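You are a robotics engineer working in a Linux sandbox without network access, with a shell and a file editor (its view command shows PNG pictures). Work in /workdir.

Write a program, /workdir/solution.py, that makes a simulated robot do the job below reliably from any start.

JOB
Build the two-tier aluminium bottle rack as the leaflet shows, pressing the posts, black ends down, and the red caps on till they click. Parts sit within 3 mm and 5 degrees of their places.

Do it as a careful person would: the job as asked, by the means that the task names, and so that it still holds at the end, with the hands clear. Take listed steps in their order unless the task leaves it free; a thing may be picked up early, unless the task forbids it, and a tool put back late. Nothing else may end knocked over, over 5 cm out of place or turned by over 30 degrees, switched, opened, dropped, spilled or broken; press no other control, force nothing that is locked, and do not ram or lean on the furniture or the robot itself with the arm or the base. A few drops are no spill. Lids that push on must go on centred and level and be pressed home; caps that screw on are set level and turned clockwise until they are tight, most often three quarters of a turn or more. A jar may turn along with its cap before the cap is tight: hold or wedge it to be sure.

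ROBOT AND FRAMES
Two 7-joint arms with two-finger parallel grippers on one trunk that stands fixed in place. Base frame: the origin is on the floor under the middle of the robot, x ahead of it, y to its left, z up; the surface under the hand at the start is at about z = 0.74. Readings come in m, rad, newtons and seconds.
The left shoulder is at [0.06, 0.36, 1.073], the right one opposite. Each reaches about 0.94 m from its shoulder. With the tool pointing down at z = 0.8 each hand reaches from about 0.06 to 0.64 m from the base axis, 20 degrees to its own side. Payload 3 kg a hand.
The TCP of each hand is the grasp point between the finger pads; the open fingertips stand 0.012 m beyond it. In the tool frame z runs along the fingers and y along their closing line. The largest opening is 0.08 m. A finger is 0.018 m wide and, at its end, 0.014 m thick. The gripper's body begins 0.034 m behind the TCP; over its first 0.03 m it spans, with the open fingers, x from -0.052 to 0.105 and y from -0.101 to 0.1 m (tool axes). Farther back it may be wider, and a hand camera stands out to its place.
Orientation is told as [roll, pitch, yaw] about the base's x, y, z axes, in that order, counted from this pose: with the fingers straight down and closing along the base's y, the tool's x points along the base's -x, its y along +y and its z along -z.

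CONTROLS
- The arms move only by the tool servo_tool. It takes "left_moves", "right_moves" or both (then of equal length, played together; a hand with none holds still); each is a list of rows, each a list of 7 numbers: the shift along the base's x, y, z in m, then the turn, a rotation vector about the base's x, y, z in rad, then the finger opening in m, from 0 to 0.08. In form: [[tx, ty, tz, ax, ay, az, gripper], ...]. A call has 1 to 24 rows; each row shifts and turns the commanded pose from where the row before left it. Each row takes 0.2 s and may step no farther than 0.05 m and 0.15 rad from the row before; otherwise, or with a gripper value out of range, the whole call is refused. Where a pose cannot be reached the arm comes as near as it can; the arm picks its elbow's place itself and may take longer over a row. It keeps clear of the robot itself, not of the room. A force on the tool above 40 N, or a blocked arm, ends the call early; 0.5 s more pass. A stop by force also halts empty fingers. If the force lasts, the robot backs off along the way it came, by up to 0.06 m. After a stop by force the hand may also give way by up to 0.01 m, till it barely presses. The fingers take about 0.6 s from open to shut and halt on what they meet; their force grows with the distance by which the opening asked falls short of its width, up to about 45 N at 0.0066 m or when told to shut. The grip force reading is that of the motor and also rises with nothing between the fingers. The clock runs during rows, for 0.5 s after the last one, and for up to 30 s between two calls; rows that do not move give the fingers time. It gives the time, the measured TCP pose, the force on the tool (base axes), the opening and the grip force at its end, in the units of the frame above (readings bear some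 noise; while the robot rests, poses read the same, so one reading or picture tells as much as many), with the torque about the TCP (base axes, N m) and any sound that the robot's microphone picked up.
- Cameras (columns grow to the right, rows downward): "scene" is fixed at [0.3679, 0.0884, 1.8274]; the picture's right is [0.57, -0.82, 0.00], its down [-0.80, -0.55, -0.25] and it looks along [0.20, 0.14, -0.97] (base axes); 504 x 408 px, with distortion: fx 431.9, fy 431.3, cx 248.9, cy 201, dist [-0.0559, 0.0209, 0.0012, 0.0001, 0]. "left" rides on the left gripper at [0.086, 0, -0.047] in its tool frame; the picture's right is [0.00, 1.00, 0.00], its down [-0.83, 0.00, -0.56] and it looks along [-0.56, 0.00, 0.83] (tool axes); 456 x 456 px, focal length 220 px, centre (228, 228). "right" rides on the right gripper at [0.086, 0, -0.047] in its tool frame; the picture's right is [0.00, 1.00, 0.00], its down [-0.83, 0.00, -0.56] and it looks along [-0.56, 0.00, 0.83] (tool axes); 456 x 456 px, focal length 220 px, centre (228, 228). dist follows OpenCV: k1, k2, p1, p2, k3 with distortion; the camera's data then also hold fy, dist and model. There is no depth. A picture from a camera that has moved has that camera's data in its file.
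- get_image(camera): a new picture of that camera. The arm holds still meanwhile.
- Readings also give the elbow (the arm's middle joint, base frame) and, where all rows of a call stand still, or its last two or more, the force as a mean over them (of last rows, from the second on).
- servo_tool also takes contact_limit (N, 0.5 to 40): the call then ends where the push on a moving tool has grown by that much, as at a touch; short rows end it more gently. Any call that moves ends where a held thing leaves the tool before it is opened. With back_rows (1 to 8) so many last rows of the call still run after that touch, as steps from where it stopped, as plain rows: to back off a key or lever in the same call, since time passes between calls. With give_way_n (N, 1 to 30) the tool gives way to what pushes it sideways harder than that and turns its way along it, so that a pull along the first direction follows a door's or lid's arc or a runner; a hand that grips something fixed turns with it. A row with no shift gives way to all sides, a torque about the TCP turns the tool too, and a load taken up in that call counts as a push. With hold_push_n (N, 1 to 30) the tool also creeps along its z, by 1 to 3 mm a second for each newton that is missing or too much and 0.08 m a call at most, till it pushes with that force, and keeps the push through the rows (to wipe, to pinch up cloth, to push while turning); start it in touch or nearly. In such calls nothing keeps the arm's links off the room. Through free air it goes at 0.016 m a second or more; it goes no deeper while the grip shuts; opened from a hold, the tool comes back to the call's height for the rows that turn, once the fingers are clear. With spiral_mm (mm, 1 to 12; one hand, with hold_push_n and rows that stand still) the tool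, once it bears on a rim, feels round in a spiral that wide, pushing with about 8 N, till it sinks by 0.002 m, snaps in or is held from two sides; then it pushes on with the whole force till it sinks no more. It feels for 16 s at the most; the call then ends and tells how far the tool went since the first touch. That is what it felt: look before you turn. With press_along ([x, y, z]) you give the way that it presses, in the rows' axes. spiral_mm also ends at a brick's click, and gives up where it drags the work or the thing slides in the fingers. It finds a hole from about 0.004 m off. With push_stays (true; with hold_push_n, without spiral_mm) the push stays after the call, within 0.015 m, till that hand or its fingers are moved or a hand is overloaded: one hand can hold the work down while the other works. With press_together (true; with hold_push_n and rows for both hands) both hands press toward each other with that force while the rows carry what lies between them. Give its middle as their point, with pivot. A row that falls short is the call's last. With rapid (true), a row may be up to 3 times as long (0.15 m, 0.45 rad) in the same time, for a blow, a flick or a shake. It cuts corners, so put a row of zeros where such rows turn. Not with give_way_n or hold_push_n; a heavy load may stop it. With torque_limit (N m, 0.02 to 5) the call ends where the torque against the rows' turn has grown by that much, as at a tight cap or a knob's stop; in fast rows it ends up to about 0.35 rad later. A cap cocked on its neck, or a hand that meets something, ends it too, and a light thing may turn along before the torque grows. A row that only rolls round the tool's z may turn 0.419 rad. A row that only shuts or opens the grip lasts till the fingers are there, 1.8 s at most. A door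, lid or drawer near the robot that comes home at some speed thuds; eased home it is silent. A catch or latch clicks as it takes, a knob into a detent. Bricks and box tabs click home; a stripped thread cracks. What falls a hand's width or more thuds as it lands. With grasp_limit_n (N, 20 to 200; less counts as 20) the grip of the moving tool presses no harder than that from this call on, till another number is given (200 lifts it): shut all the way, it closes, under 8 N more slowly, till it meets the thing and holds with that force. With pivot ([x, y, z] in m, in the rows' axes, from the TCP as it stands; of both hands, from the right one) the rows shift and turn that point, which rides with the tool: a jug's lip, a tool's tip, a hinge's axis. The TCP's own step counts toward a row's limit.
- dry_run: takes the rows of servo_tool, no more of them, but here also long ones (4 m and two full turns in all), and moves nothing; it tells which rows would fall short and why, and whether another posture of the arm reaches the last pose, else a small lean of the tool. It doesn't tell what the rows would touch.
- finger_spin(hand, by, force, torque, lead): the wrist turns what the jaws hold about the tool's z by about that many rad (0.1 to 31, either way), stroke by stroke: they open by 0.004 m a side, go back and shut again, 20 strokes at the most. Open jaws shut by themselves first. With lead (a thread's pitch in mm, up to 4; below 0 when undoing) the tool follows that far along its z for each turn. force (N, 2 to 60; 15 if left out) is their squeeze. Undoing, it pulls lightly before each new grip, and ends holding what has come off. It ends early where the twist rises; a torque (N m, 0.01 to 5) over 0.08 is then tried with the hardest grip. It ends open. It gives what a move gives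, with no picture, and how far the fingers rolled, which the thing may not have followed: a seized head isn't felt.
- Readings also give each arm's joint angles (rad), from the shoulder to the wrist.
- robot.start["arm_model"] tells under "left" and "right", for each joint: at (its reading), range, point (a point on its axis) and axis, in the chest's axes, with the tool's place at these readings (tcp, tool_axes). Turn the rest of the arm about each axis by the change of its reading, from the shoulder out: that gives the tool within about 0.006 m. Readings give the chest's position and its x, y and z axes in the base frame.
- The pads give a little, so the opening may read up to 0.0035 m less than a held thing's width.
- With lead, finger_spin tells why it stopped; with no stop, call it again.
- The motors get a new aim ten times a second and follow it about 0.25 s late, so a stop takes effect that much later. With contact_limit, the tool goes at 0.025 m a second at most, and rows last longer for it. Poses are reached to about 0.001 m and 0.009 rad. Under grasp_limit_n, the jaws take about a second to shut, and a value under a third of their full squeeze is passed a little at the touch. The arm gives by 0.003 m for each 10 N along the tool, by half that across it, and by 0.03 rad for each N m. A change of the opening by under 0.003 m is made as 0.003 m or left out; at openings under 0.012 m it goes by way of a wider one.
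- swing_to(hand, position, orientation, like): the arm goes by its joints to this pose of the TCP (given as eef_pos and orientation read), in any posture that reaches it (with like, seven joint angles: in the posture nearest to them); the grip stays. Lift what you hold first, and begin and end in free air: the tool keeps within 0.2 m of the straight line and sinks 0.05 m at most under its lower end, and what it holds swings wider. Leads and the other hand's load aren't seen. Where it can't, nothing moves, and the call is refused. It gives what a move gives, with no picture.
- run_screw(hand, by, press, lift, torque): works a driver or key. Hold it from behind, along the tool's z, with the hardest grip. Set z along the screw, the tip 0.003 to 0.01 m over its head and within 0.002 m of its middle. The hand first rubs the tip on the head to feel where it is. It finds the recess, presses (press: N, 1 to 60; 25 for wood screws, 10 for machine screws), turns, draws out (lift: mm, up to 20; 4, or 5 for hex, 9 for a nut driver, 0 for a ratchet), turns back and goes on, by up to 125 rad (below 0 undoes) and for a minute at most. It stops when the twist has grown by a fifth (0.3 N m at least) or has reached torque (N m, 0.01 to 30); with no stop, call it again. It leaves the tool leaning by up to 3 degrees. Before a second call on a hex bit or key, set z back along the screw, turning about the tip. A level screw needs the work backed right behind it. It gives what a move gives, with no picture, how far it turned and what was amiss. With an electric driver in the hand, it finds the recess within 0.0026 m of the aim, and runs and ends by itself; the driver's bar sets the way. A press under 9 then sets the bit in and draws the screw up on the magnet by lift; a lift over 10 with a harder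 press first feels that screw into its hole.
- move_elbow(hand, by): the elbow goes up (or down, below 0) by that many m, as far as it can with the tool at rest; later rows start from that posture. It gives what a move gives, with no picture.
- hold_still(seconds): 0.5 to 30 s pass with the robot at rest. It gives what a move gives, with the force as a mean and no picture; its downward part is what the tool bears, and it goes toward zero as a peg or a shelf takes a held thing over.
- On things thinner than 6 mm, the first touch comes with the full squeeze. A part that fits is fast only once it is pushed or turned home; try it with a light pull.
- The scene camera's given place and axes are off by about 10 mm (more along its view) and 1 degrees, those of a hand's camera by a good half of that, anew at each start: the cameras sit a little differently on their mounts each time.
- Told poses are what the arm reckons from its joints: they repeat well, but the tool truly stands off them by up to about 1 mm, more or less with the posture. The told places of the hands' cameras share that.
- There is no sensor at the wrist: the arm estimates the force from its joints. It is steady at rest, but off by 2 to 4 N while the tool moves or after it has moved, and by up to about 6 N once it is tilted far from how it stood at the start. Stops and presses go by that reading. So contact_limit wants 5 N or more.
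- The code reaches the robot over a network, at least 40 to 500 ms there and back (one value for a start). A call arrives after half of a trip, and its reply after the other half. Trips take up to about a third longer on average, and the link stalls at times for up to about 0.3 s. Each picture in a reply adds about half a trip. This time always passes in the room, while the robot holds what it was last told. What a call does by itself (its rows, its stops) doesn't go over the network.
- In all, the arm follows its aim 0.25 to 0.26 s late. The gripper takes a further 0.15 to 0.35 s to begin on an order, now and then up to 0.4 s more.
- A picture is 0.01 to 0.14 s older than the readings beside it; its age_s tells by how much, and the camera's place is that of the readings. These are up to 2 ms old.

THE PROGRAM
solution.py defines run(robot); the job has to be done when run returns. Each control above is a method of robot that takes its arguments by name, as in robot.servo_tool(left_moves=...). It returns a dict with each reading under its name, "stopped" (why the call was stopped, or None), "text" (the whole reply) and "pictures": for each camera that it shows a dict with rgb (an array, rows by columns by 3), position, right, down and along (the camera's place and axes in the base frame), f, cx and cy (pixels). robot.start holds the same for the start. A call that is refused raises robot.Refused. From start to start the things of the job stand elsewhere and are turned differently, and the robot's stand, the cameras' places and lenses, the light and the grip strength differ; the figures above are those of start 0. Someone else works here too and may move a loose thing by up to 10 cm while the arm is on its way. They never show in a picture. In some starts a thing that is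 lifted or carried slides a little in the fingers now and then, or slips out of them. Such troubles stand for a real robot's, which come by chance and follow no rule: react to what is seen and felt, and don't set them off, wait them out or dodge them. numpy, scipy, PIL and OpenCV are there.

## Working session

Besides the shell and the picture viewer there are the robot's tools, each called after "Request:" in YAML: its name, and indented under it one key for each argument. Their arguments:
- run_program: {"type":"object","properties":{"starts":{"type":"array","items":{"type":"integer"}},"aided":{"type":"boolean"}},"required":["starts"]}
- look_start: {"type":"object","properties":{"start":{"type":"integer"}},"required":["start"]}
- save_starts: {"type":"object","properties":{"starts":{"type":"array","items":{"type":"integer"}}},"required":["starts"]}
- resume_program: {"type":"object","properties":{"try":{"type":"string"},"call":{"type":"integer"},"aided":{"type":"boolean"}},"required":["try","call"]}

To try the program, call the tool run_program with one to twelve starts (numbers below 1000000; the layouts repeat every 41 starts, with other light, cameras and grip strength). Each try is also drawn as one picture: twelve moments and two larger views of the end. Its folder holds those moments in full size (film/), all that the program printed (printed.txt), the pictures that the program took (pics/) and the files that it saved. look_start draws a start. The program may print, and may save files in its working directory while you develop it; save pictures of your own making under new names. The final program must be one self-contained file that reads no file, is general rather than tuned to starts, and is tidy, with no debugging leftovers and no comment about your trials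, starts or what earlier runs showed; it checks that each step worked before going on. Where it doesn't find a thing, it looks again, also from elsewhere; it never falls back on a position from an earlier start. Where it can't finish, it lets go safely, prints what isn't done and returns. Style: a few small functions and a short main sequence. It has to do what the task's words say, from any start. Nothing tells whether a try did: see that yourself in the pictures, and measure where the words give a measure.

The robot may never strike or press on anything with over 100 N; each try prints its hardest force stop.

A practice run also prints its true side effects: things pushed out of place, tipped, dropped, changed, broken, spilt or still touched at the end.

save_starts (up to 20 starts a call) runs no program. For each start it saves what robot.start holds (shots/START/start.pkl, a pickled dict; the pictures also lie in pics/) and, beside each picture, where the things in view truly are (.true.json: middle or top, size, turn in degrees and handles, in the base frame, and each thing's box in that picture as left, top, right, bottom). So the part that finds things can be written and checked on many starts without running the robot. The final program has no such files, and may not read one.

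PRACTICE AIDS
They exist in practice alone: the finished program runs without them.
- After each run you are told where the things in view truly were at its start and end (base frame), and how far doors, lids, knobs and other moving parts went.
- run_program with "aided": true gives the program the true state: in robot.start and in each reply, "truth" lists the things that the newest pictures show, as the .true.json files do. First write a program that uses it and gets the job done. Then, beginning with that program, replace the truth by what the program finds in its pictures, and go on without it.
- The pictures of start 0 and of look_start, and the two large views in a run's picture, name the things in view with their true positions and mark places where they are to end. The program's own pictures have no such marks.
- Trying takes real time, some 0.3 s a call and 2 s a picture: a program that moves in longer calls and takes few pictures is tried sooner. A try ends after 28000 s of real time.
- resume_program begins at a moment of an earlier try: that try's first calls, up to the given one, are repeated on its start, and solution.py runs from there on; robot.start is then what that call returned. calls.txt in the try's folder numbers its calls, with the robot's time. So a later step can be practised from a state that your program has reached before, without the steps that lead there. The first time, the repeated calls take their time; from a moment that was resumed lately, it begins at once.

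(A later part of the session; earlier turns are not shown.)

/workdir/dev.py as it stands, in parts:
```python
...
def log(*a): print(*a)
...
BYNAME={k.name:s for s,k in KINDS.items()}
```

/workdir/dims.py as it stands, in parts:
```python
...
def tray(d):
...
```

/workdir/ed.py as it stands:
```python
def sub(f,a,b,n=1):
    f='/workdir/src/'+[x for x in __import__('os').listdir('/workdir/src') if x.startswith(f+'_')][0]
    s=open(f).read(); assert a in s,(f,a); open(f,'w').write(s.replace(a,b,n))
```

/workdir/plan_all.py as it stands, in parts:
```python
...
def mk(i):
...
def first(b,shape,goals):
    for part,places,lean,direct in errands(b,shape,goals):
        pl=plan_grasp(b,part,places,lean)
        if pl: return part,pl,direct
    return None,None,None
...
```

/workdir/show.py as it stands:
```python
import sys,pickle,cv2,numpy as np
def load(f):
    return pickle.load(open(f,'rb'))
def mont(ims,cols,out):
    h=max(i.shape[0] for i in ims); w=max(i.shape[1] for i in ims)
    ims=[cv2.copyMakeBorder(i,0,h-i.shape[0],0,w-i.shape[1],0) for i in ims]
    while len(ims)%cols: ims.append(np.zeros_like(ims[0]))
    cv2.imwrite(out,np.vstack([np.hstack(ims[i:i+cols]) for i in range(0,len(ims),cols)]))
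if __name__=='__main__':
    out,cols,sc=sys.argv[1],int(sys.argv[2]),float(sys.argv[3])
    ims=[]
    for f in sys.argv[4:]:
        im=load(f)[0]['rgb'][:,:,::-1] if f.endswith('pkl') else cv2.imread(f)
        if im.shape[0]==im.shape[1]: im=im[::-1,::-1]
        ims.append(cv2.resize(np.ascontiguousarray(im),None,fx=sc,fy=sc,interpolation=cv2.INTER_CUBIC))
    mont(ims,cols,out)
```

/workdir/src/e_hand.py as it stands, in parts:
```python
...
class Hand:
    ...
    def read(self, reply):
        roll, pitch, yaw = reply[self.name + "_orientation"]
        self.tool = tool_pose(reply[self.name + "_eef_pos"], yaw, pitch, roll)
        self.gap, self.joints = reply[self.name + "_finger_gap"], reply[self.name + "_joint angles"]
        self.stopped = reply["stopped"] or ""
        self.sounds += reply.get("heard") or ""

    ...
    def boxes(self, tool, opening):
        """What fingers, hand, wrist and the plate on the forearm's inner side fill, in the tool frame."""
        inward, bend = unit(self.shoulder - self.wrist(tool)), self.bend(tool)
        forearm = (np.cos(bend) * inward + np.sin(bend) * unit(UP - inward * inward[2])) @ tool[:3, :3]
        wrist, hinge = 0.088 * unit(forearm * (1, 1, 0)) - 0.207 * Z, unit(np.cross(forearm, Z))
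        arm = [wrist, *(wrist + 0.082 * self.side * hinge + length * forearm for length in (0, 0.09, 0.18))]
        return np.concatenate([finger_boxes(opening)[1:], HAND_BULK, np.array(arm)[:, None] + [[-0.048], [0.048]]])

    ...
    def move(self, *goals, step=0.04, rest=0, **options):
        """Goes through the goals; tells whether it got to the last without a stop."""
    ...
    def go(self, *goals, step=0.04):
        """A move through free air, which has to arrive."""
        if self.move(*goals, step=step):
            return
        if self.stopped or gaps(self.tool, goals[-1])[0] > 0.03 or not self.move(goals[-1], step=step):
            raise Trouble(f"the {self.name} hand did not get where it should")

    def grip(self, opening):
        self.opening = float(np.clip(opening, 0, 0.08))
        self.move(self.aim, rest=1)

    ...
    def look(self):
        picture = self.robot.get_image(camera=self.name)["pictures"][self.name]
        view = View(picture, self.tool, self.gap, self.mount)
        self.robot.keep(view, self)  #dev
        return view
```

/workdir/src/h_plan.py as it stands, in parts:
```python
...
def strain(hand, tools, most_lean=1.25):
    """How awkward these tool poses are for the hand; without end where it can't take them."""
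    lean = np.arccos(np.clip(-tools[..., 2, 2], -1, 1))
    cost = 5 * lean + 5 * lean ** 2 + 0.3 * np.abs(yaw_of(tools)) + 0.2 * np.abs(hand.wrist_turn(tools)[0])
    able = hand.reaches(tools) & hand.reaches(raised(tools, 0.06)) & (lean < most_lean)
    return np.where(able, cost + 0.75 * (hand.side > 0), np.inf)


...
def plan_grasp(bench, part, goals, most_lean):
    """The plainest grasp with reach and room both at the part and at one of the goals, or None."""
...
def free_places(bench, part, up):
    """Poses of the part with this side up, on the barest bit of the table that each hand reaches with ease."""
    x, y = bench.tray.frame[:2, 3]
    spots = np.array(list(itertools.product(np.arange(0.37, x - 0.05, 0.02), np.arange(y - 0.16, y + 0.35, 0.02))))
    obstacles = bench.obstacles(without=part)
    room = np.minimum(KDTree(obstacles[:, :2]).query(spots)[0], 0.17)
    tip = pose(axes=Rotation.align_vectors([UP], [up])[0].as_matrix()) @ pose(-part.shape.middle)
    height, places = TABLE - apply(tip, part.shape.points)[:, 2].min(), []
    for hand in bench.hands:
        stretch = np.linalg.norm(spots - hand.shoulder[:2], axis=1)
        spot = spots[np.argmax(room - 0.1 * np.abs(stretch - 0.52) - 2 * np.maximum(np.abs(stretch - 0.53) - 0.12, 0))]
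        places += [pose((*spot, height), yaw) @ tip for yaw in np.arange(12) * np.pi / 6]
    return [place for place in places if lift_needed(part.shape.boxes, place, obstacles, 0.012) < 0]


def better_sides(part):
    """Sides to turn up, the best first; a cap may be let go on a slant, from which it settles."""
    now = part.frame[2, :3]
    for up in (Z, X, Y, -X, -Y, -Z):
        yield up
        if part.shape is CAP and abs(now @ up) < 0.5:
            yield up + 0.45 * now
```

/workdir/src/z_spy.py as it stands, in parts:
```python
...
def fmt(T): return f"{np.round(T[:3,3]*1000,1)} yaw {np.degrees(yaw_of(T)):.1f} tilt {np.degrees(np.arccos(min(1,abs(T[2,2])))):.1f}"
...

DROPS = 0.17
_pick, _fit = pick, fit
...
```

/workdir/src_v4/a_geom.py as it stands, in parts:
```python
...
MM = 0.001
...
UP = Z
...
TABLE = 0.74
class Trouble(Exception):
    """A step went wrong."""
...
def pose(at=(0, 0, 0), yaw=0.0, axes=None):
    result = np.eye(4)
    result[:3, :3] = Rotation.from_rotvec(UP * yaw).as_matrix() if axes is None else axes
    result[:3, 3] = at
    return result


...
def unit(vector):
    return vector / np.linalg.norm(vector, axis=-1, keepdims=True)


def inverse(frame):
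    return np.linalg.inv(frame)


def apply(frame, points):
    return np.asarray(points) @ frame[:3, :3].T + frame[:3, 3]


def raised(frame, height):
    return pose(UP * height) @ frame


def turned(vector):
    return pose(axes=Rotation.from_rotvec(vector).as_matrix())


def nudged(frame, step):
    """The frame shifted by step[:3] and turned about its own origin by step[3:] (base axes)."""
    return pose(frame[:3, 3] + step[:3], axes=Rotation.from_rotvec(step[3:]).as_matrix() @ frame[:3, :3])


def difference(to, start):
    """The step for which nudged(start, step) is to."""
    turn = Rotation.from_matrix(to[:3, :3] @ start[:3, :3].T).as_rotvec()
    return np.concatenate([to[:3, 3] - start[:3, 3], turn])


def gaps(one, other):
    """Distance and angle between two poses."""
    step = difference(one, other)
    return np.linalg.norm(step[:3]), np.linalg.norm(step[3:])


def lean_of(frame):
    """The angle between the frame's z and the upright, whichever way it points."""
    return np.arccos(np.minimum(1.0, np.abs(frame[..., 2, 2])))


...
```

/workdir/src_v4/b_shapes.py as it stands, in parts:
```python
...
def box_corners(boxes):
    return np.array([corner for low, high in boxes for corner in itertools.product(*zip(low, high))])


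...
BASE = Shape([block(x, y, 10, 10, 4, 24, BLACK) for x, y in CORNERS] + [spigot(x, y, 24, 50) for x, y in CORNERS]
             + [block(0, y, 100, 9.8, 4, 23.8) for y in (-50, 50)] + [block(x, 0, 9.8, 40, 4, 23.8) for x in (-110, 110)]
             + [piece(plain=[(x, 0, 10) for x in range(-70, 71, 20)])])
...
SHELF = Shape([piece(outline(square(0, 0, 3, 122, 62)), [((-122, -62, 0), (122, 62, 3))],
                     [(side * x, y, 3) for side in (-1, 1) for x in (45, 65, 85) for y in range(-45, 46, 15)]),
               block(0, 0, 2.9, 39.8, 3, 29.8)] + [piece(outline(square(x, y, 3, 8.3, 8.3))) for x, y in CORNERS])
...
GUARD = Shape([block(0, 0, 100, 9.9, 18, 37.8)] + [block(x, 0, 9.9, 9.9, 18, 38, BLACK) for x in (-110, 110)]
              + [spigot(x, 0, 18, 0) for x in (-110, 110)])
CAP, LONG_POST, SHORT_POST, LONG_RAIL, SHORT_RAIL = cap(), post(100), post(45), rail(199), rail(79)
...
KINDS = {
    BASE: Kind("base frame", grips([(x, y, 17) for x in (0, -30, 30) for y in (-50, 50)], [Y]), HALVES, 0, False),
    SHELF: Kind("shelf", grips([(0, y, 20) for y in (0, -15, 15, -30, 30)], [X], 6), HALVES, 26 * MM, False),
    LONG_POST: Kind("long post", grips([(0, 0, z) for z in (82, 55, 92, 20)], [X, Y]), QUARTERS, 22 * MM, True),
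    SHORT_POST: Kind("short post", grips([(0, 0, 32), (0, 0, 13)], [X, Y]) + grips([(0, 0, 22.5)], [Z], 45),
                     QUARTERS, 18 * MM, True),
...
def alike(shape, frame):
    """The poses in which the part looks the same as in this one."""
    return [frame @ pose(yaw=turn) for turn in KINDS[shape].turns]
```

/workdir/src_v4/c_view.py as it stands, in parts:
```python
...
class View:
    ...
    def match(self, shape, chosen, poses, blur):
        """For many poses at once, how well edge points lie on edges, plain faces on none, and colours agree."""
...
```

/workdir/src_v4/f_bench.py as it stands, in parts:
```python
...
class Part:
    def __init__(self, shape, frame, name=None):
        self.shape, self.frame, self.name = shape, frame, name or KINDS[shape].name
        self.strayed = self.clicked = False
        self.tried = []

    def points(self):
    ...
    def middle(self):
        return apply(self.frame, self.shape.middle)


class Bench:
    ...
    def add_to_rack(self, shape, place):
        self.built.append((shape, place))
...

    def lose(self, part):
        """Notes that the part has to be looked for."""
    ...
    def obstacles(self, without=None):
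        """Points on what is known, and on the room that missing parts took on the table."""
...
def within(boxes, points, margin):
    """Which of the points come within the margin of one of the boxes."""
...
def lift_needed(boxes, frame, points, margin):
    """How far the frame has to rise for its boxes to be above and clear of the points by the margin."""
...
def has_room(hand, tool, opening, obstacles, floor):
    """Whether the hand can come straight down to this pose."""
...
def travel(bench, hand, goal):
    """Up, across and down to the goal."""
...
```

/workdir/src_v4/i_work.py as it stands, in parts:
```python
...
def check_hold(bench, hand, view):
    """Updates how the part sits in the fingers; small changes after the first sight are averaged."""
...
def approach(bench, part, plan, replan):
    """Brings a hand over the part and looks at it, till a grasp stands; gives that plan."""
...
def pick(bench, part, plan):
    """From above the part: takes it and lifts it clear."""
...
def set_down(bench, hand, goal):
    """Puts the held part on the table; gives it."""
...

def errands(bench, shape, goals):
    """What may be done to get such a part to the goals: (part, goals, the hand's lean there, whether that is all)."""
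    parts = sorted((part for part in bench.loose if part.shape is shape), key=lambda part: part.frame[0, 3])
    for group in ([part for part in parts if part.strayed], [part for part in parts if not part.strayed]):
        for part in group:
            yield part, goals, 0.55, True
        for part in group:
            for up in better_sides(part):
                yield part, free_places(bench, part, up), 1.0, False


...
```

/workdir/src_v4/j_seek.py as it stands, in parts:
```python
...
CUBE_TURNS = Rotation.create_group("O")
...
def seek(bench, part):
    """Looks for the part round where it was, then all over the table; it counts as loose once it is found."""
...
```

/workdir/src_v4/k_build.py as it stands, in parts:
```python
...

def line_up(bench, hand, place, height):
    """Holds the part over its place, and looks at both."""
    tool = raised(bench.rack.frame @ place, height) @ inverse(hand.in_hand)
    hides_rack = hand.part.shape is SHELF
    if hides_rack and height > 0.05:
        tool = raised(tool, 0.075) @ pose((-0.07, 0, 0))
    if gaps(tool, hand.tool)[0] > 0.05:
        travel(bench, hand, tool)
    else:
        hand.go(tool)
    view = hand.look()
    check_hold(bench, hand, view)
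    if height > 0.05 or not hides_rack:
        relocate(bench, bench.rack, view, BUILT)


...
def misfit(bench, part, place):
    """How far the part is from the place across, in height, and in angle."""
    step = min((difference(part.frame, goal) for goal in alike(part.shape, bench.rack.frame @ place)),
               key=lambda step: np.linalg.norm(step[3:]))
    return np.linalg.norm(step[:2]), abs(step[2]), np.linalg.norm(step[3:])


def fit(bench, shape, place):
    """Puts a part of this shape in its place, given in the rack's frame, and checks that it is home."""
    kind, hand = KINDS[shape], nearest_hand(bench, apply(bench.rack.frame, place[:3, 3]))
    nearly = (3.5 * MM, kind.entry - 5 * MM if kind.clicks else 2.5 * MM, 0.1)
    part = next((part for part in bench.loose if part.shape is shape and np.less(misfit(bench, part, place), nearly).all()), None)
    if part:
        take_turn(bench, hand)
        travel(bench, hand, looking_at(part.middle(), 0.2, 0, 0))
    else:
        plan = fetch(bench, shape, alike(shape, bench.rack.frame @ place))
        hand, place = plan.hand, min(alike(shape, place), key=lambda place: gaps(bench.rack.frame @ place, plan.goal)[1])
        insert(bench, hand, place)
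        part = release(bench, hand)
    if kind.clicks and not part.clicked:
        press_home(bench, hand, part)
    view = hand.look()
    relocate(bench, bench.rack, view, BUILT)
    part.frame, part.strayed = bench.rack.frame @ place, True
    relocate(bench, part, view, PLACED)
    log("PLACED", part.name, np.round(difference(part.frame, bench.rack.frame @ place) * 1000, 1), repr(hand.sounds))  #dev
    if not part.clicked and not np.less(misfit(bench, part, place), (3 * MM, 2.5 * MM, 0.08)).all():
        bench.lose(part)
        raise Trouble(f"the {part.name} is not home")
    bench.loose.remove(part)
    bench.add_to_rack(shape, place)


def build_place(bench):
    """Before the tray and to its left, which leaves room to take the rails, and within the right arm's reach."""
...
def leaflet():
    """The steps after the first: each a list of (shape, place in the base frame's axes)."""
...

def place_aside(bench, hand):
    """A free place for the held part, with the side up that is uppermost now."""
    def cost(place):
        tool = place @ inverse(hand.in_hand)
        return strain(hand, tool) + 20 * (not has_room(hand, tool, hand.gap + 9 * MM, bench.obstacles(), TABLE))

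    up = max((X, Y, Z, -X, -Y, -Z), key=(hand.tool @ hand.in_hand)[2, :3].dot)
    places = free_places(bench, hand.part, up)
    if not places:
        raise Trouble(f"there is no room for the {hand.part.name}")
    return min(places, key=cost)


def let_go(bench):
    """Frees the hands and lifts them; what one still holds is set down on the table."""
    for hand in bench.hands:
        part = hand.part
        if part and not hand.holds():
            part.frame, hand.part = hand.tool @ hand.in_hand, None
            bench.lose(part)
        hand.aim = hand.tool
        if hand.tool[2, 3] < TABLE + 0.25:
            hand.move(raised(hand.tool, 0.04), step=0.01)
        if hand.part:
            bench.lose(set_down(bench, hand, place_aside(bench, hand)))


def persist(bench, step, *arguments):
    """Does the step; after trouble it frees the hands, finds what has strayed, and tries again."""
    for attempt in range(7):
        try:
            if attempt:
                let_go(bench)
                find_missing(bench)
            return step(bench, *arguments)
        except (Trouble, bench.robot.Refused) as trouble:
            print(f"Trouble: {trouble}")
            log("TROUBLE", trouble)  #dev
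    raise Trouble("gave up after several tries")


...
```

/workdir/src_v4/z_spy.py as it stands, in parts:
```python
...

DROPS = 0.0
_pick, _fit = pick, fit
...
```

```bash
cd /workdir && cat >> t27.py <<'E'
last=None
for (h,T,P,A,q),x in zip(rows,o):
    if x[0]>0.4 and x[3]>0.05:
        key=(h,tuple(np.round(T[:3,2],1)))
        if key!=last: print(h,np.round(T[:3,3],2),np.round(T[:3,2],2),np.round(q,1),np.round(x[3:5],3))
        last=key
E
python3 t27.py 2>/dev/null | tail -n +6 | head -30
```

```text
left [ 0.34 -0.06  0.88] [ 0.56  0.   -0.83] [-0.9 -0.4  1.9  2.5 -0.6  0.2  1.7] [0.057 0.031]
left [ 0.34 -0.06  0.8 ] [ 0.54  0.   -0.84] [ 2.1  0.7 -0.9  2.5 -0.1  0.   1.4] [0.106 0.076]
left [ 0.34 -0.06  0.88] [ 0.57  0.01 -0.82] [-0.7 -0.6  1.9  2.6  0.   0.2  1.3] [0.093 0.07 ]
left [ 0.34 -0.06  0.8 ] [ 0.54 -0.   -0.84] [ 2.1  0.7 -0.9  2.5  0.   0.   1.3] [0.112 0.083]
left [ 0.35 -0.06  0.88] [ 0.57  0.01 -0.82] [-0.8 -0.6  1.9  2.6  0.   0.2  1.3] [0.096 0.073]
left [ 0.34 -0.06  0.8 ] [ 0.54  0.   -0.84] [ 2.1  0.7 -0.9  2.5 -0.1  0.   1.4] [0.107 0.078]
right [0.37 0.03 0.88] [ 0.26  0.32 -0.91] [ 1.   0.2 -0.   2.6  0.3 -0.1 -0.3] [0.175 0.02 ]
right [0.37 0.03 0.88] [ 0.56 -0.1  -0.82] [ 2.5  0.9 -1.3  2.5  0.8  0.4  0.7] [0.124 0.107]
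right [0.36 0.03 0.82] [ 0.58 -0.34 -0.74] [ 2.2  0.8 -1.   2.4 -0.2  0.5  1.9] [0.061 0.047]
right [0.36 0.03 0.82] [ 0.56 -0.32 -0.76] [ 2.2  0.8 -1.   2.4 -0.2  0.5  1.9] [0.061 0.048]
right [0.37 0.03 0.81] [ 0.59 -0.35 -0.73] [ 2.2  0.8 -1.   2.4 -0.1  0.5  1.9] [0.068 0.054]
left [ 0.37 -0.07  0.81] [ 0.57 -0.   -0.82] [ 1.8  0.6 -0.8  2.4 -1.   0.1  2.1] [0.051 0.018]
left [ 0.37 -0.07  0.8 ] [ 0.54  0.   -0.84] [ 1.9  0.6 -0.9  2.4 -0.6  0.1  1.8] [0.07  0.038]
left [ 0.37 -0.07  0.88] [ 0.56  0.   -0.83] [-0.9 -0.6  2.   2.5 -0.1  0.2  1.3] [0.086 0.062]
left [ 0.36 -0.07  0.8 ] [ 0.54  0.   -0.84] [ 1.7  0.6 -0.8  2.4 -0.9  0.2  2. ] [0.05  0.017]
left [ 0.37 -0.07  0.88] [ 0.57  0.01 -0.82] [-0.9 -0.6  2.   2.5 -0.1  0.2  1.3] [0.086 0.062]
left [ 0.36 -0.07  0.8 ] [ 0.53 -0.01 -0.85] [ 1.7  0.6 -0.8  2.4 -0.9  0.1  2. ] [0.052 0.017]
left [ 0.36 -0.07  0.79] [ 0.53 -0.01 -0.85] [ 1.7  0.6 -0.8  2.4 -0.9  0.1  2. ] [0.055 0.021]
left [ 0.36 -0.07  0.76] [ 0.53 -0.01 -0.85] [ 1.9  0.8 -0.8  2.4 -0.4 -0.   1.7] [0.092 0.058]
left [ 0.36 -0.07  0.88] [ 0.53 -0.01 -0.85] [ 2.1  0.4 -1.1  2.5 -0.5  0.2  1.6] [0.061 0.035]
left [ 0.37 -0.01  0.81] [ 0.57  0.1  -0.82] [ 2.1  0.7 -1.   2.6 -0.3  0.1  1.6] [0.089 0.059]
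left [ 0.37 -0.01  0.79] [ 0.46  0.27 -0.85] [ 1.9  0.6 -0.8  2.4 -0.4  0.4  2. ] [0.051 0.034]
left [ 0.37 -0.01  0.81] [ 0.45  0.27 -0.85] [ 2.1  0.7 -1.   2.5 -0.   0.4  1.7] [0.072 0.056]
left [ 0.37 -0.01  0.88] [ 0.49  0.29 -0.82] [-0.8 -0.6  1.9  2.5 -0.1  0.5  1.7] [0.063 0.05 ]
right [0.37 0.09 0.88] [ 0.57  0.   -0.82] [ 2.1  0.5 -1.1  2.4 -0.4  0.2  1.5] [0.066 0.044]
left [0.37 0.09 0.8 ] [ 0.47  0.27 -0.84] [ 2.   0.5 -1.1  2.7 -0.6  0.2  2.1] [0.071 0.043]
right [ 0.63 -0.13  0.89] [ 0.   0.6 -0.8] [-0.7  0.7  1.   2.1  0.1  0.5 -1.5] [0.058 0.046]
left [ 0.37 -0.05  0.81] [ 0.56 -0.   -0.83] [ 1.9  0.6 -0.9  2.4 -1.   0.1  2.1] [0.056 0.021]
left [ 0.36 -0.05  0.8 ] [ 0.47  0.   -0.88] [ 1.8  0.6 -0.8  2.4 -0.5  0.1  1.7] [0.078 0.043]
left [ 0.37 -0.06  0.88] [ 0.56 -0.   -0.83] [-0.9 -0.6  1.9  2.5 -0.1  0.1  1.3] [0.092 0.066]
```

```bash
cd /workdir && python3 - <<'E'
from ed import sub
sub('e','''        """What fingers, hand, wrist and the plate on the forearm's inner side fill, in the tool frame."""
        inward, bend = unit(self.shoulder - self.wrist(tool)), self.bend(tool)
        forearm = (np.cos(bend) * inward + np.sin(bend) * unit(UP - inward * inward[2])) @ tool[:3, :3]
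        wrist, hinge = 0.088 * unit(forearm * (1, 1, 0)) - 0.207 * Z, unit(np.cross(forearm, Z))
        arm = [wrist, *(wrist + 0.082 * self.side * hinge + length * forearm for length in (0, 0.09, 0.18))]
''','''        """What fingers, hand, wrist and the plate on the forearm's inner side may fill, in the tool frame."""
        inward, bend, arm = unit(self.shoulder - self.wrist(tool)), self.bend(tool), []
        for elbow in (UP, -tool[:3, 2]):
            forearm = (np.cos(bend) * inward + np.sin(bend) * unit(elbow - inward * (inward @ elbow))) @ tool[:3, :3]
            wrist, hinge = 0.088 * unit(forearm * (1, 1, 0)) - 0.207 * Z, unit(np.cross(forearm, Z))
            arm += [wrist, *(wrist + 0.082 * self.side * hinge + length * forearm for length in (0, 0.09, 0.18))]
''')
E
(time python3 plan_all.py 0 1 2 3 4 5 6 7 8 9 10 11 12 13 14 15 16 17 18 19 > p1.txt) 2>&1 | grep real & python3 plan_all.py 20 21 22 23 24 25 26 27 28 29 30 31 32 33 34 35 36 37 38 39 > p2.txt; wait; cat p1.txt p2.txt | cut -c1-170; python3 t17.py | cut -c1-230
```

```text
real	0m38.318s
0 2s 
1 2s 
2 2s 
3 2s 
4 2s 
5 2s 
6 2s 
7 2s 
8 2s 
9 2s 
10 2s 
11 2s 
12 2s 
13 2s 
14 2s 
15 2s 
16 2s 
17 2s 
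18 2s 
19 2s 
20 2s 
21 2s 
22 2s long po r 0.4 s0.0 [ 0 0 82];
23 2s 
24 2s 
25 2s 
26 2s 
27 2s 
28 2s 
29 2s 
30 2s long po r 0.4 s0.0 [ 0 0 90];
31 2s shelf l 0.0 s0.3 [ 0 0 26];
32 2s 
33 2s 
34 2s 
35 2s 
36 2s 
37 2s shelf l 0.0 s0.1 [ 0 0 20];
38 2s 
39 2s 
 l g[25 0 -2] s0.0 0.1/0.1 up[ 0 0 -1.] > l g[32 0 0] s0.0 0.6/1.0 up[1 0 0.] > l g[-22  0 18] s0.0 1.2/0.4 up[0 0 1.] 8s
long rail [0. 1. 0.] r g[-25  8 10] s0.0 0.6/1.0 up[1 0 0.] > l g[-22  0 18] s0.0 1.2/0.4 up[0 0 1.] 1s
short rail [0. 1. 0.] r g[ 0 8 10] s0.0 0.8/0.8 up[1 0 0.] > l g[24 0 21] s0.0 1.2/0.4 up[0 0 1.] 1s
short rail [-0. -0. -1.] l g[0 0 1] s0.0 0.8/0.8 up[1 0 0.] > r g[24 0 21] s0.0 1.2/0.4 up[ 0 0 1.] 1s
guard rail [0. 1. 0.] r g[110  8 19] s0.0 0.7/0.9 up[1 0 0.] > l g[65 0 36] s0.0 0.9/0.7 up[0 0 1.] > r g[30 0 29] s0.0 0.0/0.0 up[0 0 1.] 3s
guard rail [-0. -0. -1.] l g[88 0 17] s0.0 0.6/1.0 up[1 0 0.] > r g[-27  0 37] s0.3 1.2/0.4 up[0 0 1.] 1s
red cap [1. 0. 0.] l g[12 0 11] s0.0 0.6/0.5 up[0.4 0 0.9] > r g[ 0 0 16] s0.0 0.0/0.0 up[0 0 1.] 0s
red cap [-0. -0. -1.] l g[4 0 4] s0.0 0.5/0.6 up[ 0.9 0 -0.4] > l g[12 0 11] s0.0 0.6/0.5 up[0.4 0 0.9] > r g[ 0 0 16] s0.0 0.0/0.0 up[0 0 1.] 1s
short post [1. 0. 0.] l g[ 8 0 32] s0.0 0.9/0.7 up[0 0 1.] > r g[ 0 0 32] s0.0 0.0/0.0 up[ 0 0 1.] 1s
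short post [-0. -0. -1.] l g[10 0 7] s0.0 1.0/0.6 up[1 0 0.] > r g[ 8 0 32] s0.0 0.9/0.7 up[0 0 1.] > r g[ 0 0 32] s0.0 0.0/0.0 up[0 0 1.] 1s
```

```bash
cd /workdir && cat > mc.py <<'E'
from plan_all import *
def scene(seed):
    rnd=np.random.default_rng(seed)
    while True:
        b=mk(int(rnd.integers(40)))
        if b and sum(p.shape is SHELF for p in b.loose)==2: break
    goal=build_place(b)
    if rnd.random()<.5: goal=goal@pose(yaw=np.pi)
    b.loose=[p for p in b.loose if p.shape is not BASE]
    b.rack=Part(BASE,goal); b.add_to_rack(BASE,np.eye(4))
    items=[it for step in leaflet() for it in sorted(step,key=lambda item:(KINDS[item[0]].name,-(goal@item[1])[0,3]))]
    while True:
        k=int(rnd.integers(len(items)))
        if items[k][0] is not SHELF: break
    for shape,place in items[:k+1]:
        p=min((p for p in b.loose if p.shape is shape),key=lambda p:p.frame[0,3]); b.loose.remove(p)
        if place is not items[k][1]: b.add_to_rack(shape,place)
    # drop the rest of the same shape so that this one is needed
    a,c=p.middle()[:2],(goal@place)[:2,3]
    for _ in range(300):
        xy=a+(c-a)*np.clip(rnd.uniform(-.15,1.15),0,1)+rnd.normal(size=2)*0.03
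        if xy[0]<0.27: continue
        R=CUBE_TURNS[rnd.integers(24)].as_matrix()
        if np.abs(R[2])@shape.half>0.025 or (shape is GUARD and abs(R[2,1])<.5): continue
        F=pose((*xy,0),rnd.uniform(0,6.3))@pose(axes=R)@pose(-shape.middle)
        loc=apply(inverse(goal),[*xy,TABLE]); tl=apply(inverse(b.tray.frame),[*xy,TABLE])
        inside=abs(loc[0])<.122 and abs(loc[1])<.062; intray=abs(tl[0])<.134 and abs(tl[1]+.0725)<.148
        z=TABLE+(0.027 if inside else 0.004 if intray else 0)
        F[2,3]+=z-apply(F,shape.points)[:,2].min()
        q=Part(shape,F); q.strayed=True
        if lift_needed(shape.boxes,F,np.array([x for x in b.obstacles() if z+.001<x[2]<z+0.045]).reshape(-1,3),0.0)<0: break
    else: return None
    where='inside' if inside else 'tray' if intray else 'by rack' if abs(loc[0])<.17 and abs(loc[1])<.11 else 'table'
    return b,q,items[k:],where,loc,k
def rest(p,goal):
    u=goal[2,:3]; k=np.abs(u).argmax(); up=np.eye(3)[k]*np.sign(u[k])
    R=Rotation.align_vectors([UP],[goal[:3,:3]@up])[0].as_matrix()@goal[:3,:3]
    m=apply(goal,p.shape.middle); F=pose(m,axes=R)@pose(-p.shape.middle); F[2,3]+=TABLE-apply(F,p.shape.points)[:,2].min(); p.frame=F; p.strayed=True
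def play_out(b,q,items):
    b.loose.append(q); out=[]
    for shape,place in items:
        if q not in b.loose: break
        for step in range(9):
            p,pl,direct=first(b,shape,alike(shape,b.rack.frame@place))
            if p is None: return out+['NONE']
            out.append(('*' if p is q else p.name[:7])+('!' if direct else ''))
            if direct: b.loose.remove(p); b.add_to_rack(shape,place); break
            rest(p,pl.goal)
        else: return out+['LOOP']
    return out
if __name__=='__main__':
    for seed in (range(int(sys.argv[1]),int(sys.argv[2])) if len(sys.argv)==3 else map(int,sys.argv[2:])):
        s=scene(seed)
        if not s: continue
        b,q,items,where,loc,k=s; t0=time.time(); out=play_out(b,q,items)
        print(seed,where,q.name,k,np.round(loc[:2]*1000).astype(int),' '.join(out),f'{time.time()-t0:.0f}s',flush=True)
E
(timeout 560 python3 mc.py 0 70 > p1.txt 2>&1 &  timeout 560 python3 mc.py 70 140 > p2.txt 2>&1; wait); cat p1.txt p2.txt | awk '{k=$2; n[k]++; if(/NONE|LOOP/) f[k]++} END{for(k in n) print k,n[k],f[k]}'; cat p1.txt p2.txt | grep 'NONE\|LOOP\|Error' | cut -c1-120
```

```text
table 21 
inside 19 4
by 12 2
tray 11 2
0 inside short rail 12 [ 24 -22] NONE 116s
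2 tray long post 4 [-206 -358] NONE 46s
5 by rack red cap 15 [57 84] NONE 56s
12 tray long post 4 [193 369] NONE 33s
76 inside red cap 15 [-33  33] NONE 70s
80 by rack corner joint 8 [-161  -11] * * * * * * * * * LOOP 68s
82 inside guard rail 18 [35 54] NONE 89s
101 inside short post 17 [ 51 -31] NONE 70s
```

```bash
cd /workdir && cat > t28.py <<'E'
from dev import *
import re,collections
D=collections.defaultdict(list)
for f in sorted(glob.glob('runs/0[12][0-9]_start*/log.txt')):
    if int(f[5:8])<18: continue
    for l in open(f):
        m=re.match(r'PLACED (.*?) \[(.*?)\]',l)
        if m:
            sh=BYNAME[m[1]]; d=np.array(m[2].split(),float)*1e-3
            G=pose(yaw=0 if sh is SHORT_RAIL else np.pi/2); mv=apply(nudged(G,d),sh.points)-apply(G,sh.points)
            D[m[1]].append((np.linalg.norm(mv[:,:2],axis=1).max()*1e3,np.abs(mv[:,2]).max()*1e3,np.linalg.norm(d[3:])*1e3,f[5:-8]))
for k,v in D.items():
    a=np.array([x[:3] for x in v]); print(k,len(v),'med',np.median(a,0),'p95',np.percentile(a,95,axis=0),'top',np.sort(a[:,0])[-3:],np.sort(a[:,1])[-3:],np.sort(a[:,2])[-3:])
E
python3 t28.py; grep -n -B12 'PLACED long rail \[ *-1.8' runs/024_start22/log.txt | cut -c1-200
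```

```text
shelf 26 med [0.91 0.85 3.54] p95 [1.51 1.27 6.63] top [1.34 1.56 1.63] [1.27 1.27 1.62] [5.5  7.01 7.26]
long post 59 med [0.67 0.33 5.09] p95 [1.27 0.91 8.6 ] top [1.46 1.53 1.64] [1.05 1.09 1.28] [10.62 12.53 13.03]
corner joint 56 med [0.59 0.35 4.62] p95 [0.97 1.2  8.63] top [1.02 1.14 1.33] [1.27 1.34 1.65] [ 9.29 10.5  12.42]
long rail 29 med [0.74 0.98 6.07] p95 [ 1.12  2.39 17.87] top [1.1  1.14 2.25] [2.25 2.49 2.55] [17.11 18.37 92.07]
short rail 25 med [0.43 0.63 3.74] p95 [0.71 0.93 9.81] top [0.71 0.71 4.85] [0.9  0.94 1.06] [ 6.75 10.57 46.84]
red cap 21 med [0.82 0.51 8.75] p95 [ 1.33  1.01 54.37] top [1.24 1.33 1.55] [0.99 1.01 1.47] [13.87 54.37 58.46]
short post 18 med [0.54 0.49 5.96] p95 [ 0.93  1.13 12.88] top [0.81 0.87 1.27] [0.89 1.06 1.56] [ 9.98 12.21 16.67]
guard rail 9 med [0.87 1.31 6.04] p95 [1.24 1.89 9.64] top [1.09 1.19 1.27] [1.62 1.84 1.92] [ 7.12  7.4  11.13]
822-  move right [336.1 156.8 909.1] yaw 90.3 tilt 0.4 err [-0.2  0.  -0.4 -3.4 -5.   2.8] gap 0.0196  #389 t=721.7 F=[-1.5, -1.8, 0.8] 
823-  move right [336.1 157.8 884.9] yaw 90.3 tilt 0.4 err [-0.2  1.   6.4 -5.4 -5.   2.8] gap 0.0196 {'contact_limit': 8} #390 t=725.7 F=[-0.8, -1.7, 0.6] TOUCH
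824-LEFT TO GO [-0.2  1.  -1.6 -5.4 -5.   2.8]
825-  move right [336.1 157.8 884.8] yaw 90.3 tilt 0.4 err [ 0.   0.  -0.1  0.  -0.   0. ] gap 0.0296  #391 t=727.1 F=[-0.8, -1.9, -0.2] 
826-  move right [336.1 157.2 934.3] yaw 90.3 tilt 0.4 err [ 0.  -0.6 -0.6  0.  -0.   0. ] gap 0.0296  #392 t=728.5 F=[-1.0, -2.5, -0.5] 
827-  look #393 right
828-   tier 0.64 [ 0.   0.  -0.   1.1 -1.3  1.9]
829-   tier 0.64 [ 0.   0.  -0.   1.1 -1.4  1.9]
830-relocate rack 0.64 [388.1 182.4 741.2] yaw -90.0 tilt 0.3 [ 0.   0.  -0.   1.1 -1.3  1.9]
831-   tier 0.79 [-0.1 -0.3 -0.3  6.9 -0.8  3.1]
832-   tier 0.87 [-1.8 -0.7  0.2  6.2 91.8  3.4]
833-relocate long rail 0.8 [335.8 182.  869.1] yaw -89.8 tilt 5.0 [-1.8 -0.7  0.2  6.2 91.8  3.4]
834:PLACED long rail [-1.8 -0.7  0.2  6.2 91.8  3.4] ''
```

```bash
cd /workdir && python3 - <<'E'
from ed import sub
sub('k','''    """How far the part is from the place across, in height, and in angle."""
    step = min((difference(part.frame, goal) for goal in alike(part.shape, bench.rack.frame @ place)),
               key=lambda step: np.linalg.norm(step[3:]))
    return np.linalg.norm(step[:2]), abs(step[2]), np.linalg.norm(step[3:])
''','''    """How far the corners of the part's outline are from where they belong, across and in height."""
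    corners = part.shape.middle + box_corners([(-part.shape.half, part.shape.half)])
    found, wanted = apply(part.frame, corners), apply(bench.rack.frame @ place, corners)
    offsets = found - wanted[KDTree(wanted).query(found)[1]]
    return np.linalg.norm(offsets[:, :2], axis=1).max(), np.abs(offsets[:, 2]).max()
''')
sub('k','''    nearly = (3.5 * MM, kind.entry - 5 * MM if kind.clicks else 2.5 * MM, 0.1)
''','''    nearly = (6 * MM, kind.entry - 5 * MM) if kind.clicks else HOME
''')
sub('k','''(3 * MM, 2.5 * MM, 0.08)).all()''','''HOME).all()''')
sub('k','''def line_up(''','''HOME = 3 * MM, 3.5 * MM


def line_up(''')
sub('h','''def better_sides(part):''','''def upper_side(frame):
    return max((X, Y, Z, -X, -Y, -Z), key=frame[2, :3].dot)


def better_sides(part):''')
sub('k','''    up = max((X, Y, Z, -X, -Y, -Z), key=(hand.tool @ hand.in_hand)[2, :3].dot)
    places = free_places(bench, hand.part, up)
''','''    places = free_places(bench, hand.part, upper_side(hand.tool @ hand.in_hand))
''')
s=open('src/h_plan.py').read()
s+='''

def blockers(bench, part):
    """The loose parts that have to go before this one can be taken."""
    def can_take():
        return plan_grasp(trial, part, places, 1.0)

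    places, trial, needed = free_places(bench, part, upper_side(part.frame)), copy.copy(bench), []
    trial.loose = [part]
    others = [other for other in bench.loose if other is not part] if can_take() else []
    for other in sorted(others, key=lambda other: -np.linalg.norm(other.middle() - part.middle())):
        trial.loose.append(other)
        if not can_take():
            needed.append(trial.loose.pop())
    return needed


def hooks(bench, part):
    """Poses of the guard rail with one spigot behind the part, and a clear lane for drawing it away from the rack."""
    points, obstacles = part.points(), bench.obstacles(without=part)
    outward = unit((part.middle() - bench.rack.middle()) * (1, 1, 0))
    for yaw in np.arange(-7, 8) * np.pi / 12:
        frame = pose((*part.middle()[:2], points[:, 2].min()), yaw)
        own = apply(inverse(frame), points)
        back, (_, right, _), (_, left, top) = own[np.abs(own[:, 1]) < 0.012, 0].min(), own.min(0), own.max(0)
        lanes = np.array([[(back - 0.023, -0.012, 0.005), (0.15, 0.012, 0.085)], [(0, right, 0.01), (0.1, left, top)],
                          [(0.15, -0.012, 0.028), (0.36, 0.012, 0.085)]])
        if not within(lanes, apply(inverse(frame), obstacles), 0).any() and (np.cos(yaw) > 0.4 or frame[:3, 0] @ outward > 0):
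            yield frame @ pose((back - 0.013, 0, 0.004)) @ turned(-0.14 * Y) @ pose((0.11, 0, 0))
'''
open('src/h_plan.py','w').write(s)
s=open('src/i_work.py').read()
i=s.index('def errands(')
s=s[:i]+'''def place_aside(bench, hand):
    """A free place for the held part, with the side up that is uppermost now."""
    def cost(place):
        tool = place @ inverse(hand.in_hand)
        return strain(hand, tool) + 20 * (not has_room(hand, tool, hand.gap + 9 * MM, bench.obstacles(), TABLE))

    places = free_places(bench, hand.part, upper_side(hand.tool @ hand.in_hand))
    if not places:
        raise Trouble(f"there is no room for the {hand.part.name}")
    return min(places, key=cost)


def rake(bench, part):
    """Draws a part that the hand can't get at out into the open, with the guard rail for a hook."""
    plan = fetch(bench, GUARD, [goal for hook in hooks(bench, part) for goal in alike(GUARD, hook)])
    hand, obstacles = plan.hand, bench.obstacles(without=part)
    way = unit((plan.goal[:3, 3] - part.middle()) * (1, 1, 0))
    poses = [pose(0.008 * step * way) @ plan.goal for step in range(30)]
    clear = sum(lift_needed(GUARD.boxes, frame, bench.rack.points(), 0.02) > 0 for frame in poses[:-7])
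    floor = part.points()[:, 2].min()
    ground, drop = obstacles[obstacles[:, 2] < floor + 5 * MM], max(floor - TABLE, 0)
    poses = [raised(frame, max(lift_needed(GUARD.boxes, frame, ground, 3 * MM), -drop)) for frame in poses[:clear + 7]]
    travel(bench, hand, raised(pose(0.008 * clear * way) @ plan.goal, 0.03) @ inverse(hand.in_hand))
    check_hold(bench, hand, hand.look())
    hand.move(*(frame @ inverse(hand.in_hand) for frame in [raised(plan.goal, 0.03), *poses]), step=0.009, contact_limit=9)
    bench.lose(part)
    hand.go(raised(hand.tool, 0.02), raised(poses[-1], 0.03 + drop) @ inverse(hand.in_hand), step=0.01)
    set_down(bench, hand, place_aside(bench, hand)).strayed = True
    seek(bench, part)


def errands(bench, parts, goals):
    """What may be done to get one of the parts to the goals: (part, goals, the hand's lean there, whether that is all)."""
    for group in ([part for part in parts if part.strayed], [part for part in parts if not part.strayed]):
        for part in group:
            yield part, goals, 0.55, True
        for part in group:
            for up in better_sides(part):
                yield part, free_places(bench, part, up), 1.0, False
    for part in parts:
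        for other in blockers(bench, part):
            yield other, free_places(bench, other, upper_side(other.frame)), 1.0, False


def fetch(bench, shape, goals):
    """Takes up such a part for one of the goals, first freeing it or turning it over where need be; gives the plan."""
    for _ in range(8):
        parts = sorted((part for part in bench.loose if part.shape is shape), key=lambda part: part.frame[0, 3])
        for part, places, lean, direct in errands(bench, parts, goals):
            plan = plan_grasp(bench, part, places, lean)
            if plan:
                break
        else:
            hooked = [part for part in parts if bench.rack and shape is not GUARD and list(hooks(bench, part))]
            if not hooked:
                break
            rake(bench, hooked[0])
            continue
        plan = approach(bench, part, plan, lambda: plan_grasp(bench, part, places, lean))
        pick(bench, part, plan)
        if direct:
            return plan
        set_down(bench, plan.hand, plan.goal).strayed = True
        if np.abs(plan.goal[2, :3]).max() < 0.99:
            seek(bench, part)
    for part in [part for part in bench.loose if part.shape is shape]:
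        bench.lose(part)
    raise Trouble(f"no {KINDS[shape].name} can be taken")
'''
open('src/i_work.py','w').write(s)
s=open('src/k_build.py').read()
i=s.index('def place_aside('); j=s.index('def let_go(')
open('src/k_build.py','w').write(s[:i]+s[j:])
s=open('plan_all.py').read()
s=s.replace("errands(b,shape,goals)","errands(b,sorted((p for p in b.loose if p.shape is shape),key=lambda p:p.frame[0,3]),goals)")
open('plan_all.py','w').write(s)
s=open('mc.py').read()
s=s.replace("""            if p is None: return out+['NONE']
""","""            if p is None:
                H=list(hooks(b,q)) if shape is not GUARD else []
                if not H: return out+['NONE']
                g,pl,direct=first(b,GUARD,[x for h in H for x in alike(GUARD,h)])
                if not g or not direct: return out+[f'NONE(guard {len(H)})']
                return out+[f'RAKE {len(H)} {pl.hand.name[0]} {np.round(pl.grasp[:3,3]*1000)} {np.round(pl.goal[:3,3]-q.middle(),2)} lean {lean_of(pl.goal@pl.grasp):.1f}']
""").replace("out.append(('*' if p is q else p.name[:7])+('!' if direct else ''))","out.append(('*' if p is q else p.name[:7])+('!' if direct else str(np.round(pl.goal[2,:3]).astype(int)).replace(' ','')))")
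open('mc.py','w').write(s)
E
(timeout 560 python3 mc.py - 0 2 5 12 > p1.txt 2>&1 &  timeout 560 python3 mc.py - 76 80 101 > p2.txt 2>&1; wait); cat p1.txt p2.txt | cut -c1-200
```

```text
0 inside short rail 12 [ 24 -22] RAKE 1 r [60.  0. 29.] [0.06 0.   0.01] lean 0.1 189s
2 tray long post 4 [-206 -358] guard r[001] *[100] *[001] *! 92s
5 by rack red cap 15 [57 84] RAKE 1 r [60.  0. 29.] [ 0.   -0.08  0.01] lean 0.0 111s
12 tray long post 4 [193 369] guard r[001] *[100] *[001] *! 94s
76 inside red cap 15 [-33  33] RAKE 6 r [30.  0. 29.] [0.08 0.02 0.01] lean 0.0 115s
80 by rack corner joint 8 [-161  -11] *[100] *[100] *[100] *[100] *[100] *[100] *[100] *[100] *[100] LOOP 62s
101 inside short post 17 [ 51 -31] RAKE 7 r [60.  0. 29.] [ 0.08 -0.02  0.01] lean 0.0 141s
```

```bash
cd /workdir && cat > t29.py <<'E'
from mc import *
b,q,items,where,loc,k=scene(80); b.loose.append(q); shape,place=items[0]
p,pl,direct=first(b,shape,alike(shape,b.rack.frame@place)); rest(p,pl.goal); print(fmt(p.frame),p.frame[:3,2],'rack',fmt(b.rack.frame),'tray',fmt(b.tray.frame))
for F in free_places(b,q,X):
    q.frame=F; t0=time.time(); a=plan_grasp(b,q,alike(shape,b.rack.frame@place),0.55); c=plan_grasp(b,q,free_places(b,q,Z),1.0)
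    print(np.round(F[:2,3],2),np.round(F[:2,2],1),a and (a.hand.name,round(lean_of(F@a.grasp),1)),c and (c.hand.name,round(lean_of(F@c.grasp),1),np.round(c.grasp[:3,3]*1000)),f'{time.time()-t0:.0f}s')
E
python3 t29.py
```

```text
[661.  213.9 749.8] yaw -0.0 tilt 90.0 [-1.  0.  0.] rack [390.  81. 740.] yaw 90.0 tilt 0.0 tray [ 710. -119.  744.] yaw -87.0 tilt 0.0
[0.66 0.21] [-1.  0.] None None 5s
[0.66 0.23] [-0.9 -0.5] None None 5s
[0.65 0.24] [-0.5 -0.9] None ('right', np.float64(0.7), array([12.,  0., 57.])) 2s
[0.64 0.25] [-0. -1.] None ('right', np.float64(0.6), array([10.,  0., 61.])) 0s
[0.62 0.25] [ 0.5 -0.9] None ('left', np.float64(0.8), array([ 8.,  0., 63.])) 0s
[0.61 0.24] [ 0.9 -0.5] None ('left', np.float64(0.8), array([12.,  0., 54.])) 0s
[0.6  0.23] [ 1. -0.] None ('left', np.float64(0.8), array([12.,  0., 54.])) 0s
[0.6  0.21] [0.9 0.5] None ('left', np.float64(0.8), array([ 8.,  0., 63.])) 0s
[0.61 0.2 ] [0.5 0.9] None ('left', np.float64(0.8), array([ 8.,  0., 63.])) 0s
[0.62 0.19] [0. 1.] None ('left', np.float64(0.6), array([10.,  0., 61.])) 0s
[0.64 0.19] [-0.5  0.9] None ('left', np.float64(0.6), array([12.,  0., 57.])) 0s
[0.65 0.2 ] [-0.9  0.5] None None 3s
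[ 0.44 -0.15] [-1.  0.] None ('left', np.float64(0.6), array([10.,  0., 61.])) 1s
[ 0.44 -0.13] [-0.9 -0.5] None ('left', np.float64(0.8), array([ 8.,  0., 63.])) 0s
[ 0.43 -0.12] [-0.5 -0.9] None ('left', np.float64(0.8), array([ 8.,  0., 63.])) 0s
[ 0.42 -0.11] [-0. -1.] None ('left', np.float64(0.7), array([ 9.,  0., 62.])) 1s
[ 0.4  -0.11] [ 0.5 -0.9] None ('right', np.float64(0.6), array([10.,  0., 61.])) 1s
[ 0.39 -0.12] [ 0.9 -0.5] None ('right', np.float64(0.6), array([10.,  0., 61.])) 1s
[ 0.38 -0.13] [ 1. -0.] None None 8s
[ 0.38 -0.15] [0.9 0.5] None None 9s
[ 0.39 -0.16] [0.5 0.9] None None 7s
[ 0.4  -0.17] [0. 1.] None None 4s
[ 0.42 -0.17] [-0.5  0.9] None None 4s
[ 0.43 -0.16] [-0.9  0.5] None None 5s
```

```bash
cd /workdir && cat exp.sh && python3 - <<'E'
from ed import sub
sub('f','''        self.tried = []
''','''        self.tried, self.lain = [], []
''')
sub('h','''    """Poses of the part with this side up, on the barest bit of the table that each hand reaches with ease."""''',
'''    """New poses of the part with this side up, on the barest bit of the table that each hand reaches with ease."""''')
sub('h','''    return [place for place in places if lift_needed(part.shape.boxes, place, obstacles, 0.012) < 0]
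''','''    places = [place for place in places if not any(np.less(gaps(place, old), (0.1, 0.9)).all() for old in part.lain)]
    return [place for place in places if lift_needed(part.shape.boxes, place, obstacles, 0.012) < 0]
''')
sub('i','''        set_down(bench, plan.hand, plan.goal).strayed = True
''','''        part.lain = [plan.goal] + part.lain[:2]
        set_down(bench, plan.hand, plan.goal).strayed = True
''')
sub('z','DROPS = 0.17','DROPS = 0.0')
s=open('mc.py').read()
s=s.replace("            rest(p,pl.goal)","            p.lain=[pl.goal]+p.lain[:2]; rest(p,pl.goal)")
open('mc.py','w').write(s)
E
cat > e7.py <<'E'
_fit0 = fit
STATE = {}
def chuck(bench, shape, goal):
    plan = fetch(bench, shape, alike(shape, goal)); hand = plan.hand; part = hand.part
    travel(bench, hand, plan.goal @ inverse(hand.in_hand))
    part.frame, hand.part = hand.tool @ hand.in_hand, None
    hand.grip(0.04); bench.lose(part); log("INJECTED DROP")
    raise Trouble("chucked")
def fit(bench, shape, place):
    rnd = STATE.setdefault("rnd", np.random.default_rng(int(bench.robot.start["pictures"]["left"]["rgb"].sum())))
    n = len(bench.built)
    if shape is LONG_RAIL and "a" not in STATE:
        STATE["a"] = 1
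        chuck(bench, [CAP, SHORT_POST][rnd.integers(2)], bench.rack.frame @ pose((rnd.uniform(-.07, -.02), rnd.uniform(-.02, .02), 0.15), rnd.uniform(0, 6)))
    if shape is SHORT_RAIL and sum(s is SHORT_RAIL for s, _ in bench.built) == 1 and "b" not in STATE:
        STATE["b"] = 1
        chuck(bench, SHORT_RAIL, bench.rack.frame @ pose((rnd.uniform(.04, .055), 0, 0.165), rnd.uniform(-.6, .6)))
    return _fit0(bench, shape, place)
E
./exp.sh e7.py
```

```text
#!/bin/bash
# ./exp.sh file : dev build whose run() is taken from file
cd /workdir; cat src/[a-z]_*.py $1 > solution.py; python3 -m py_compile solution.py
```

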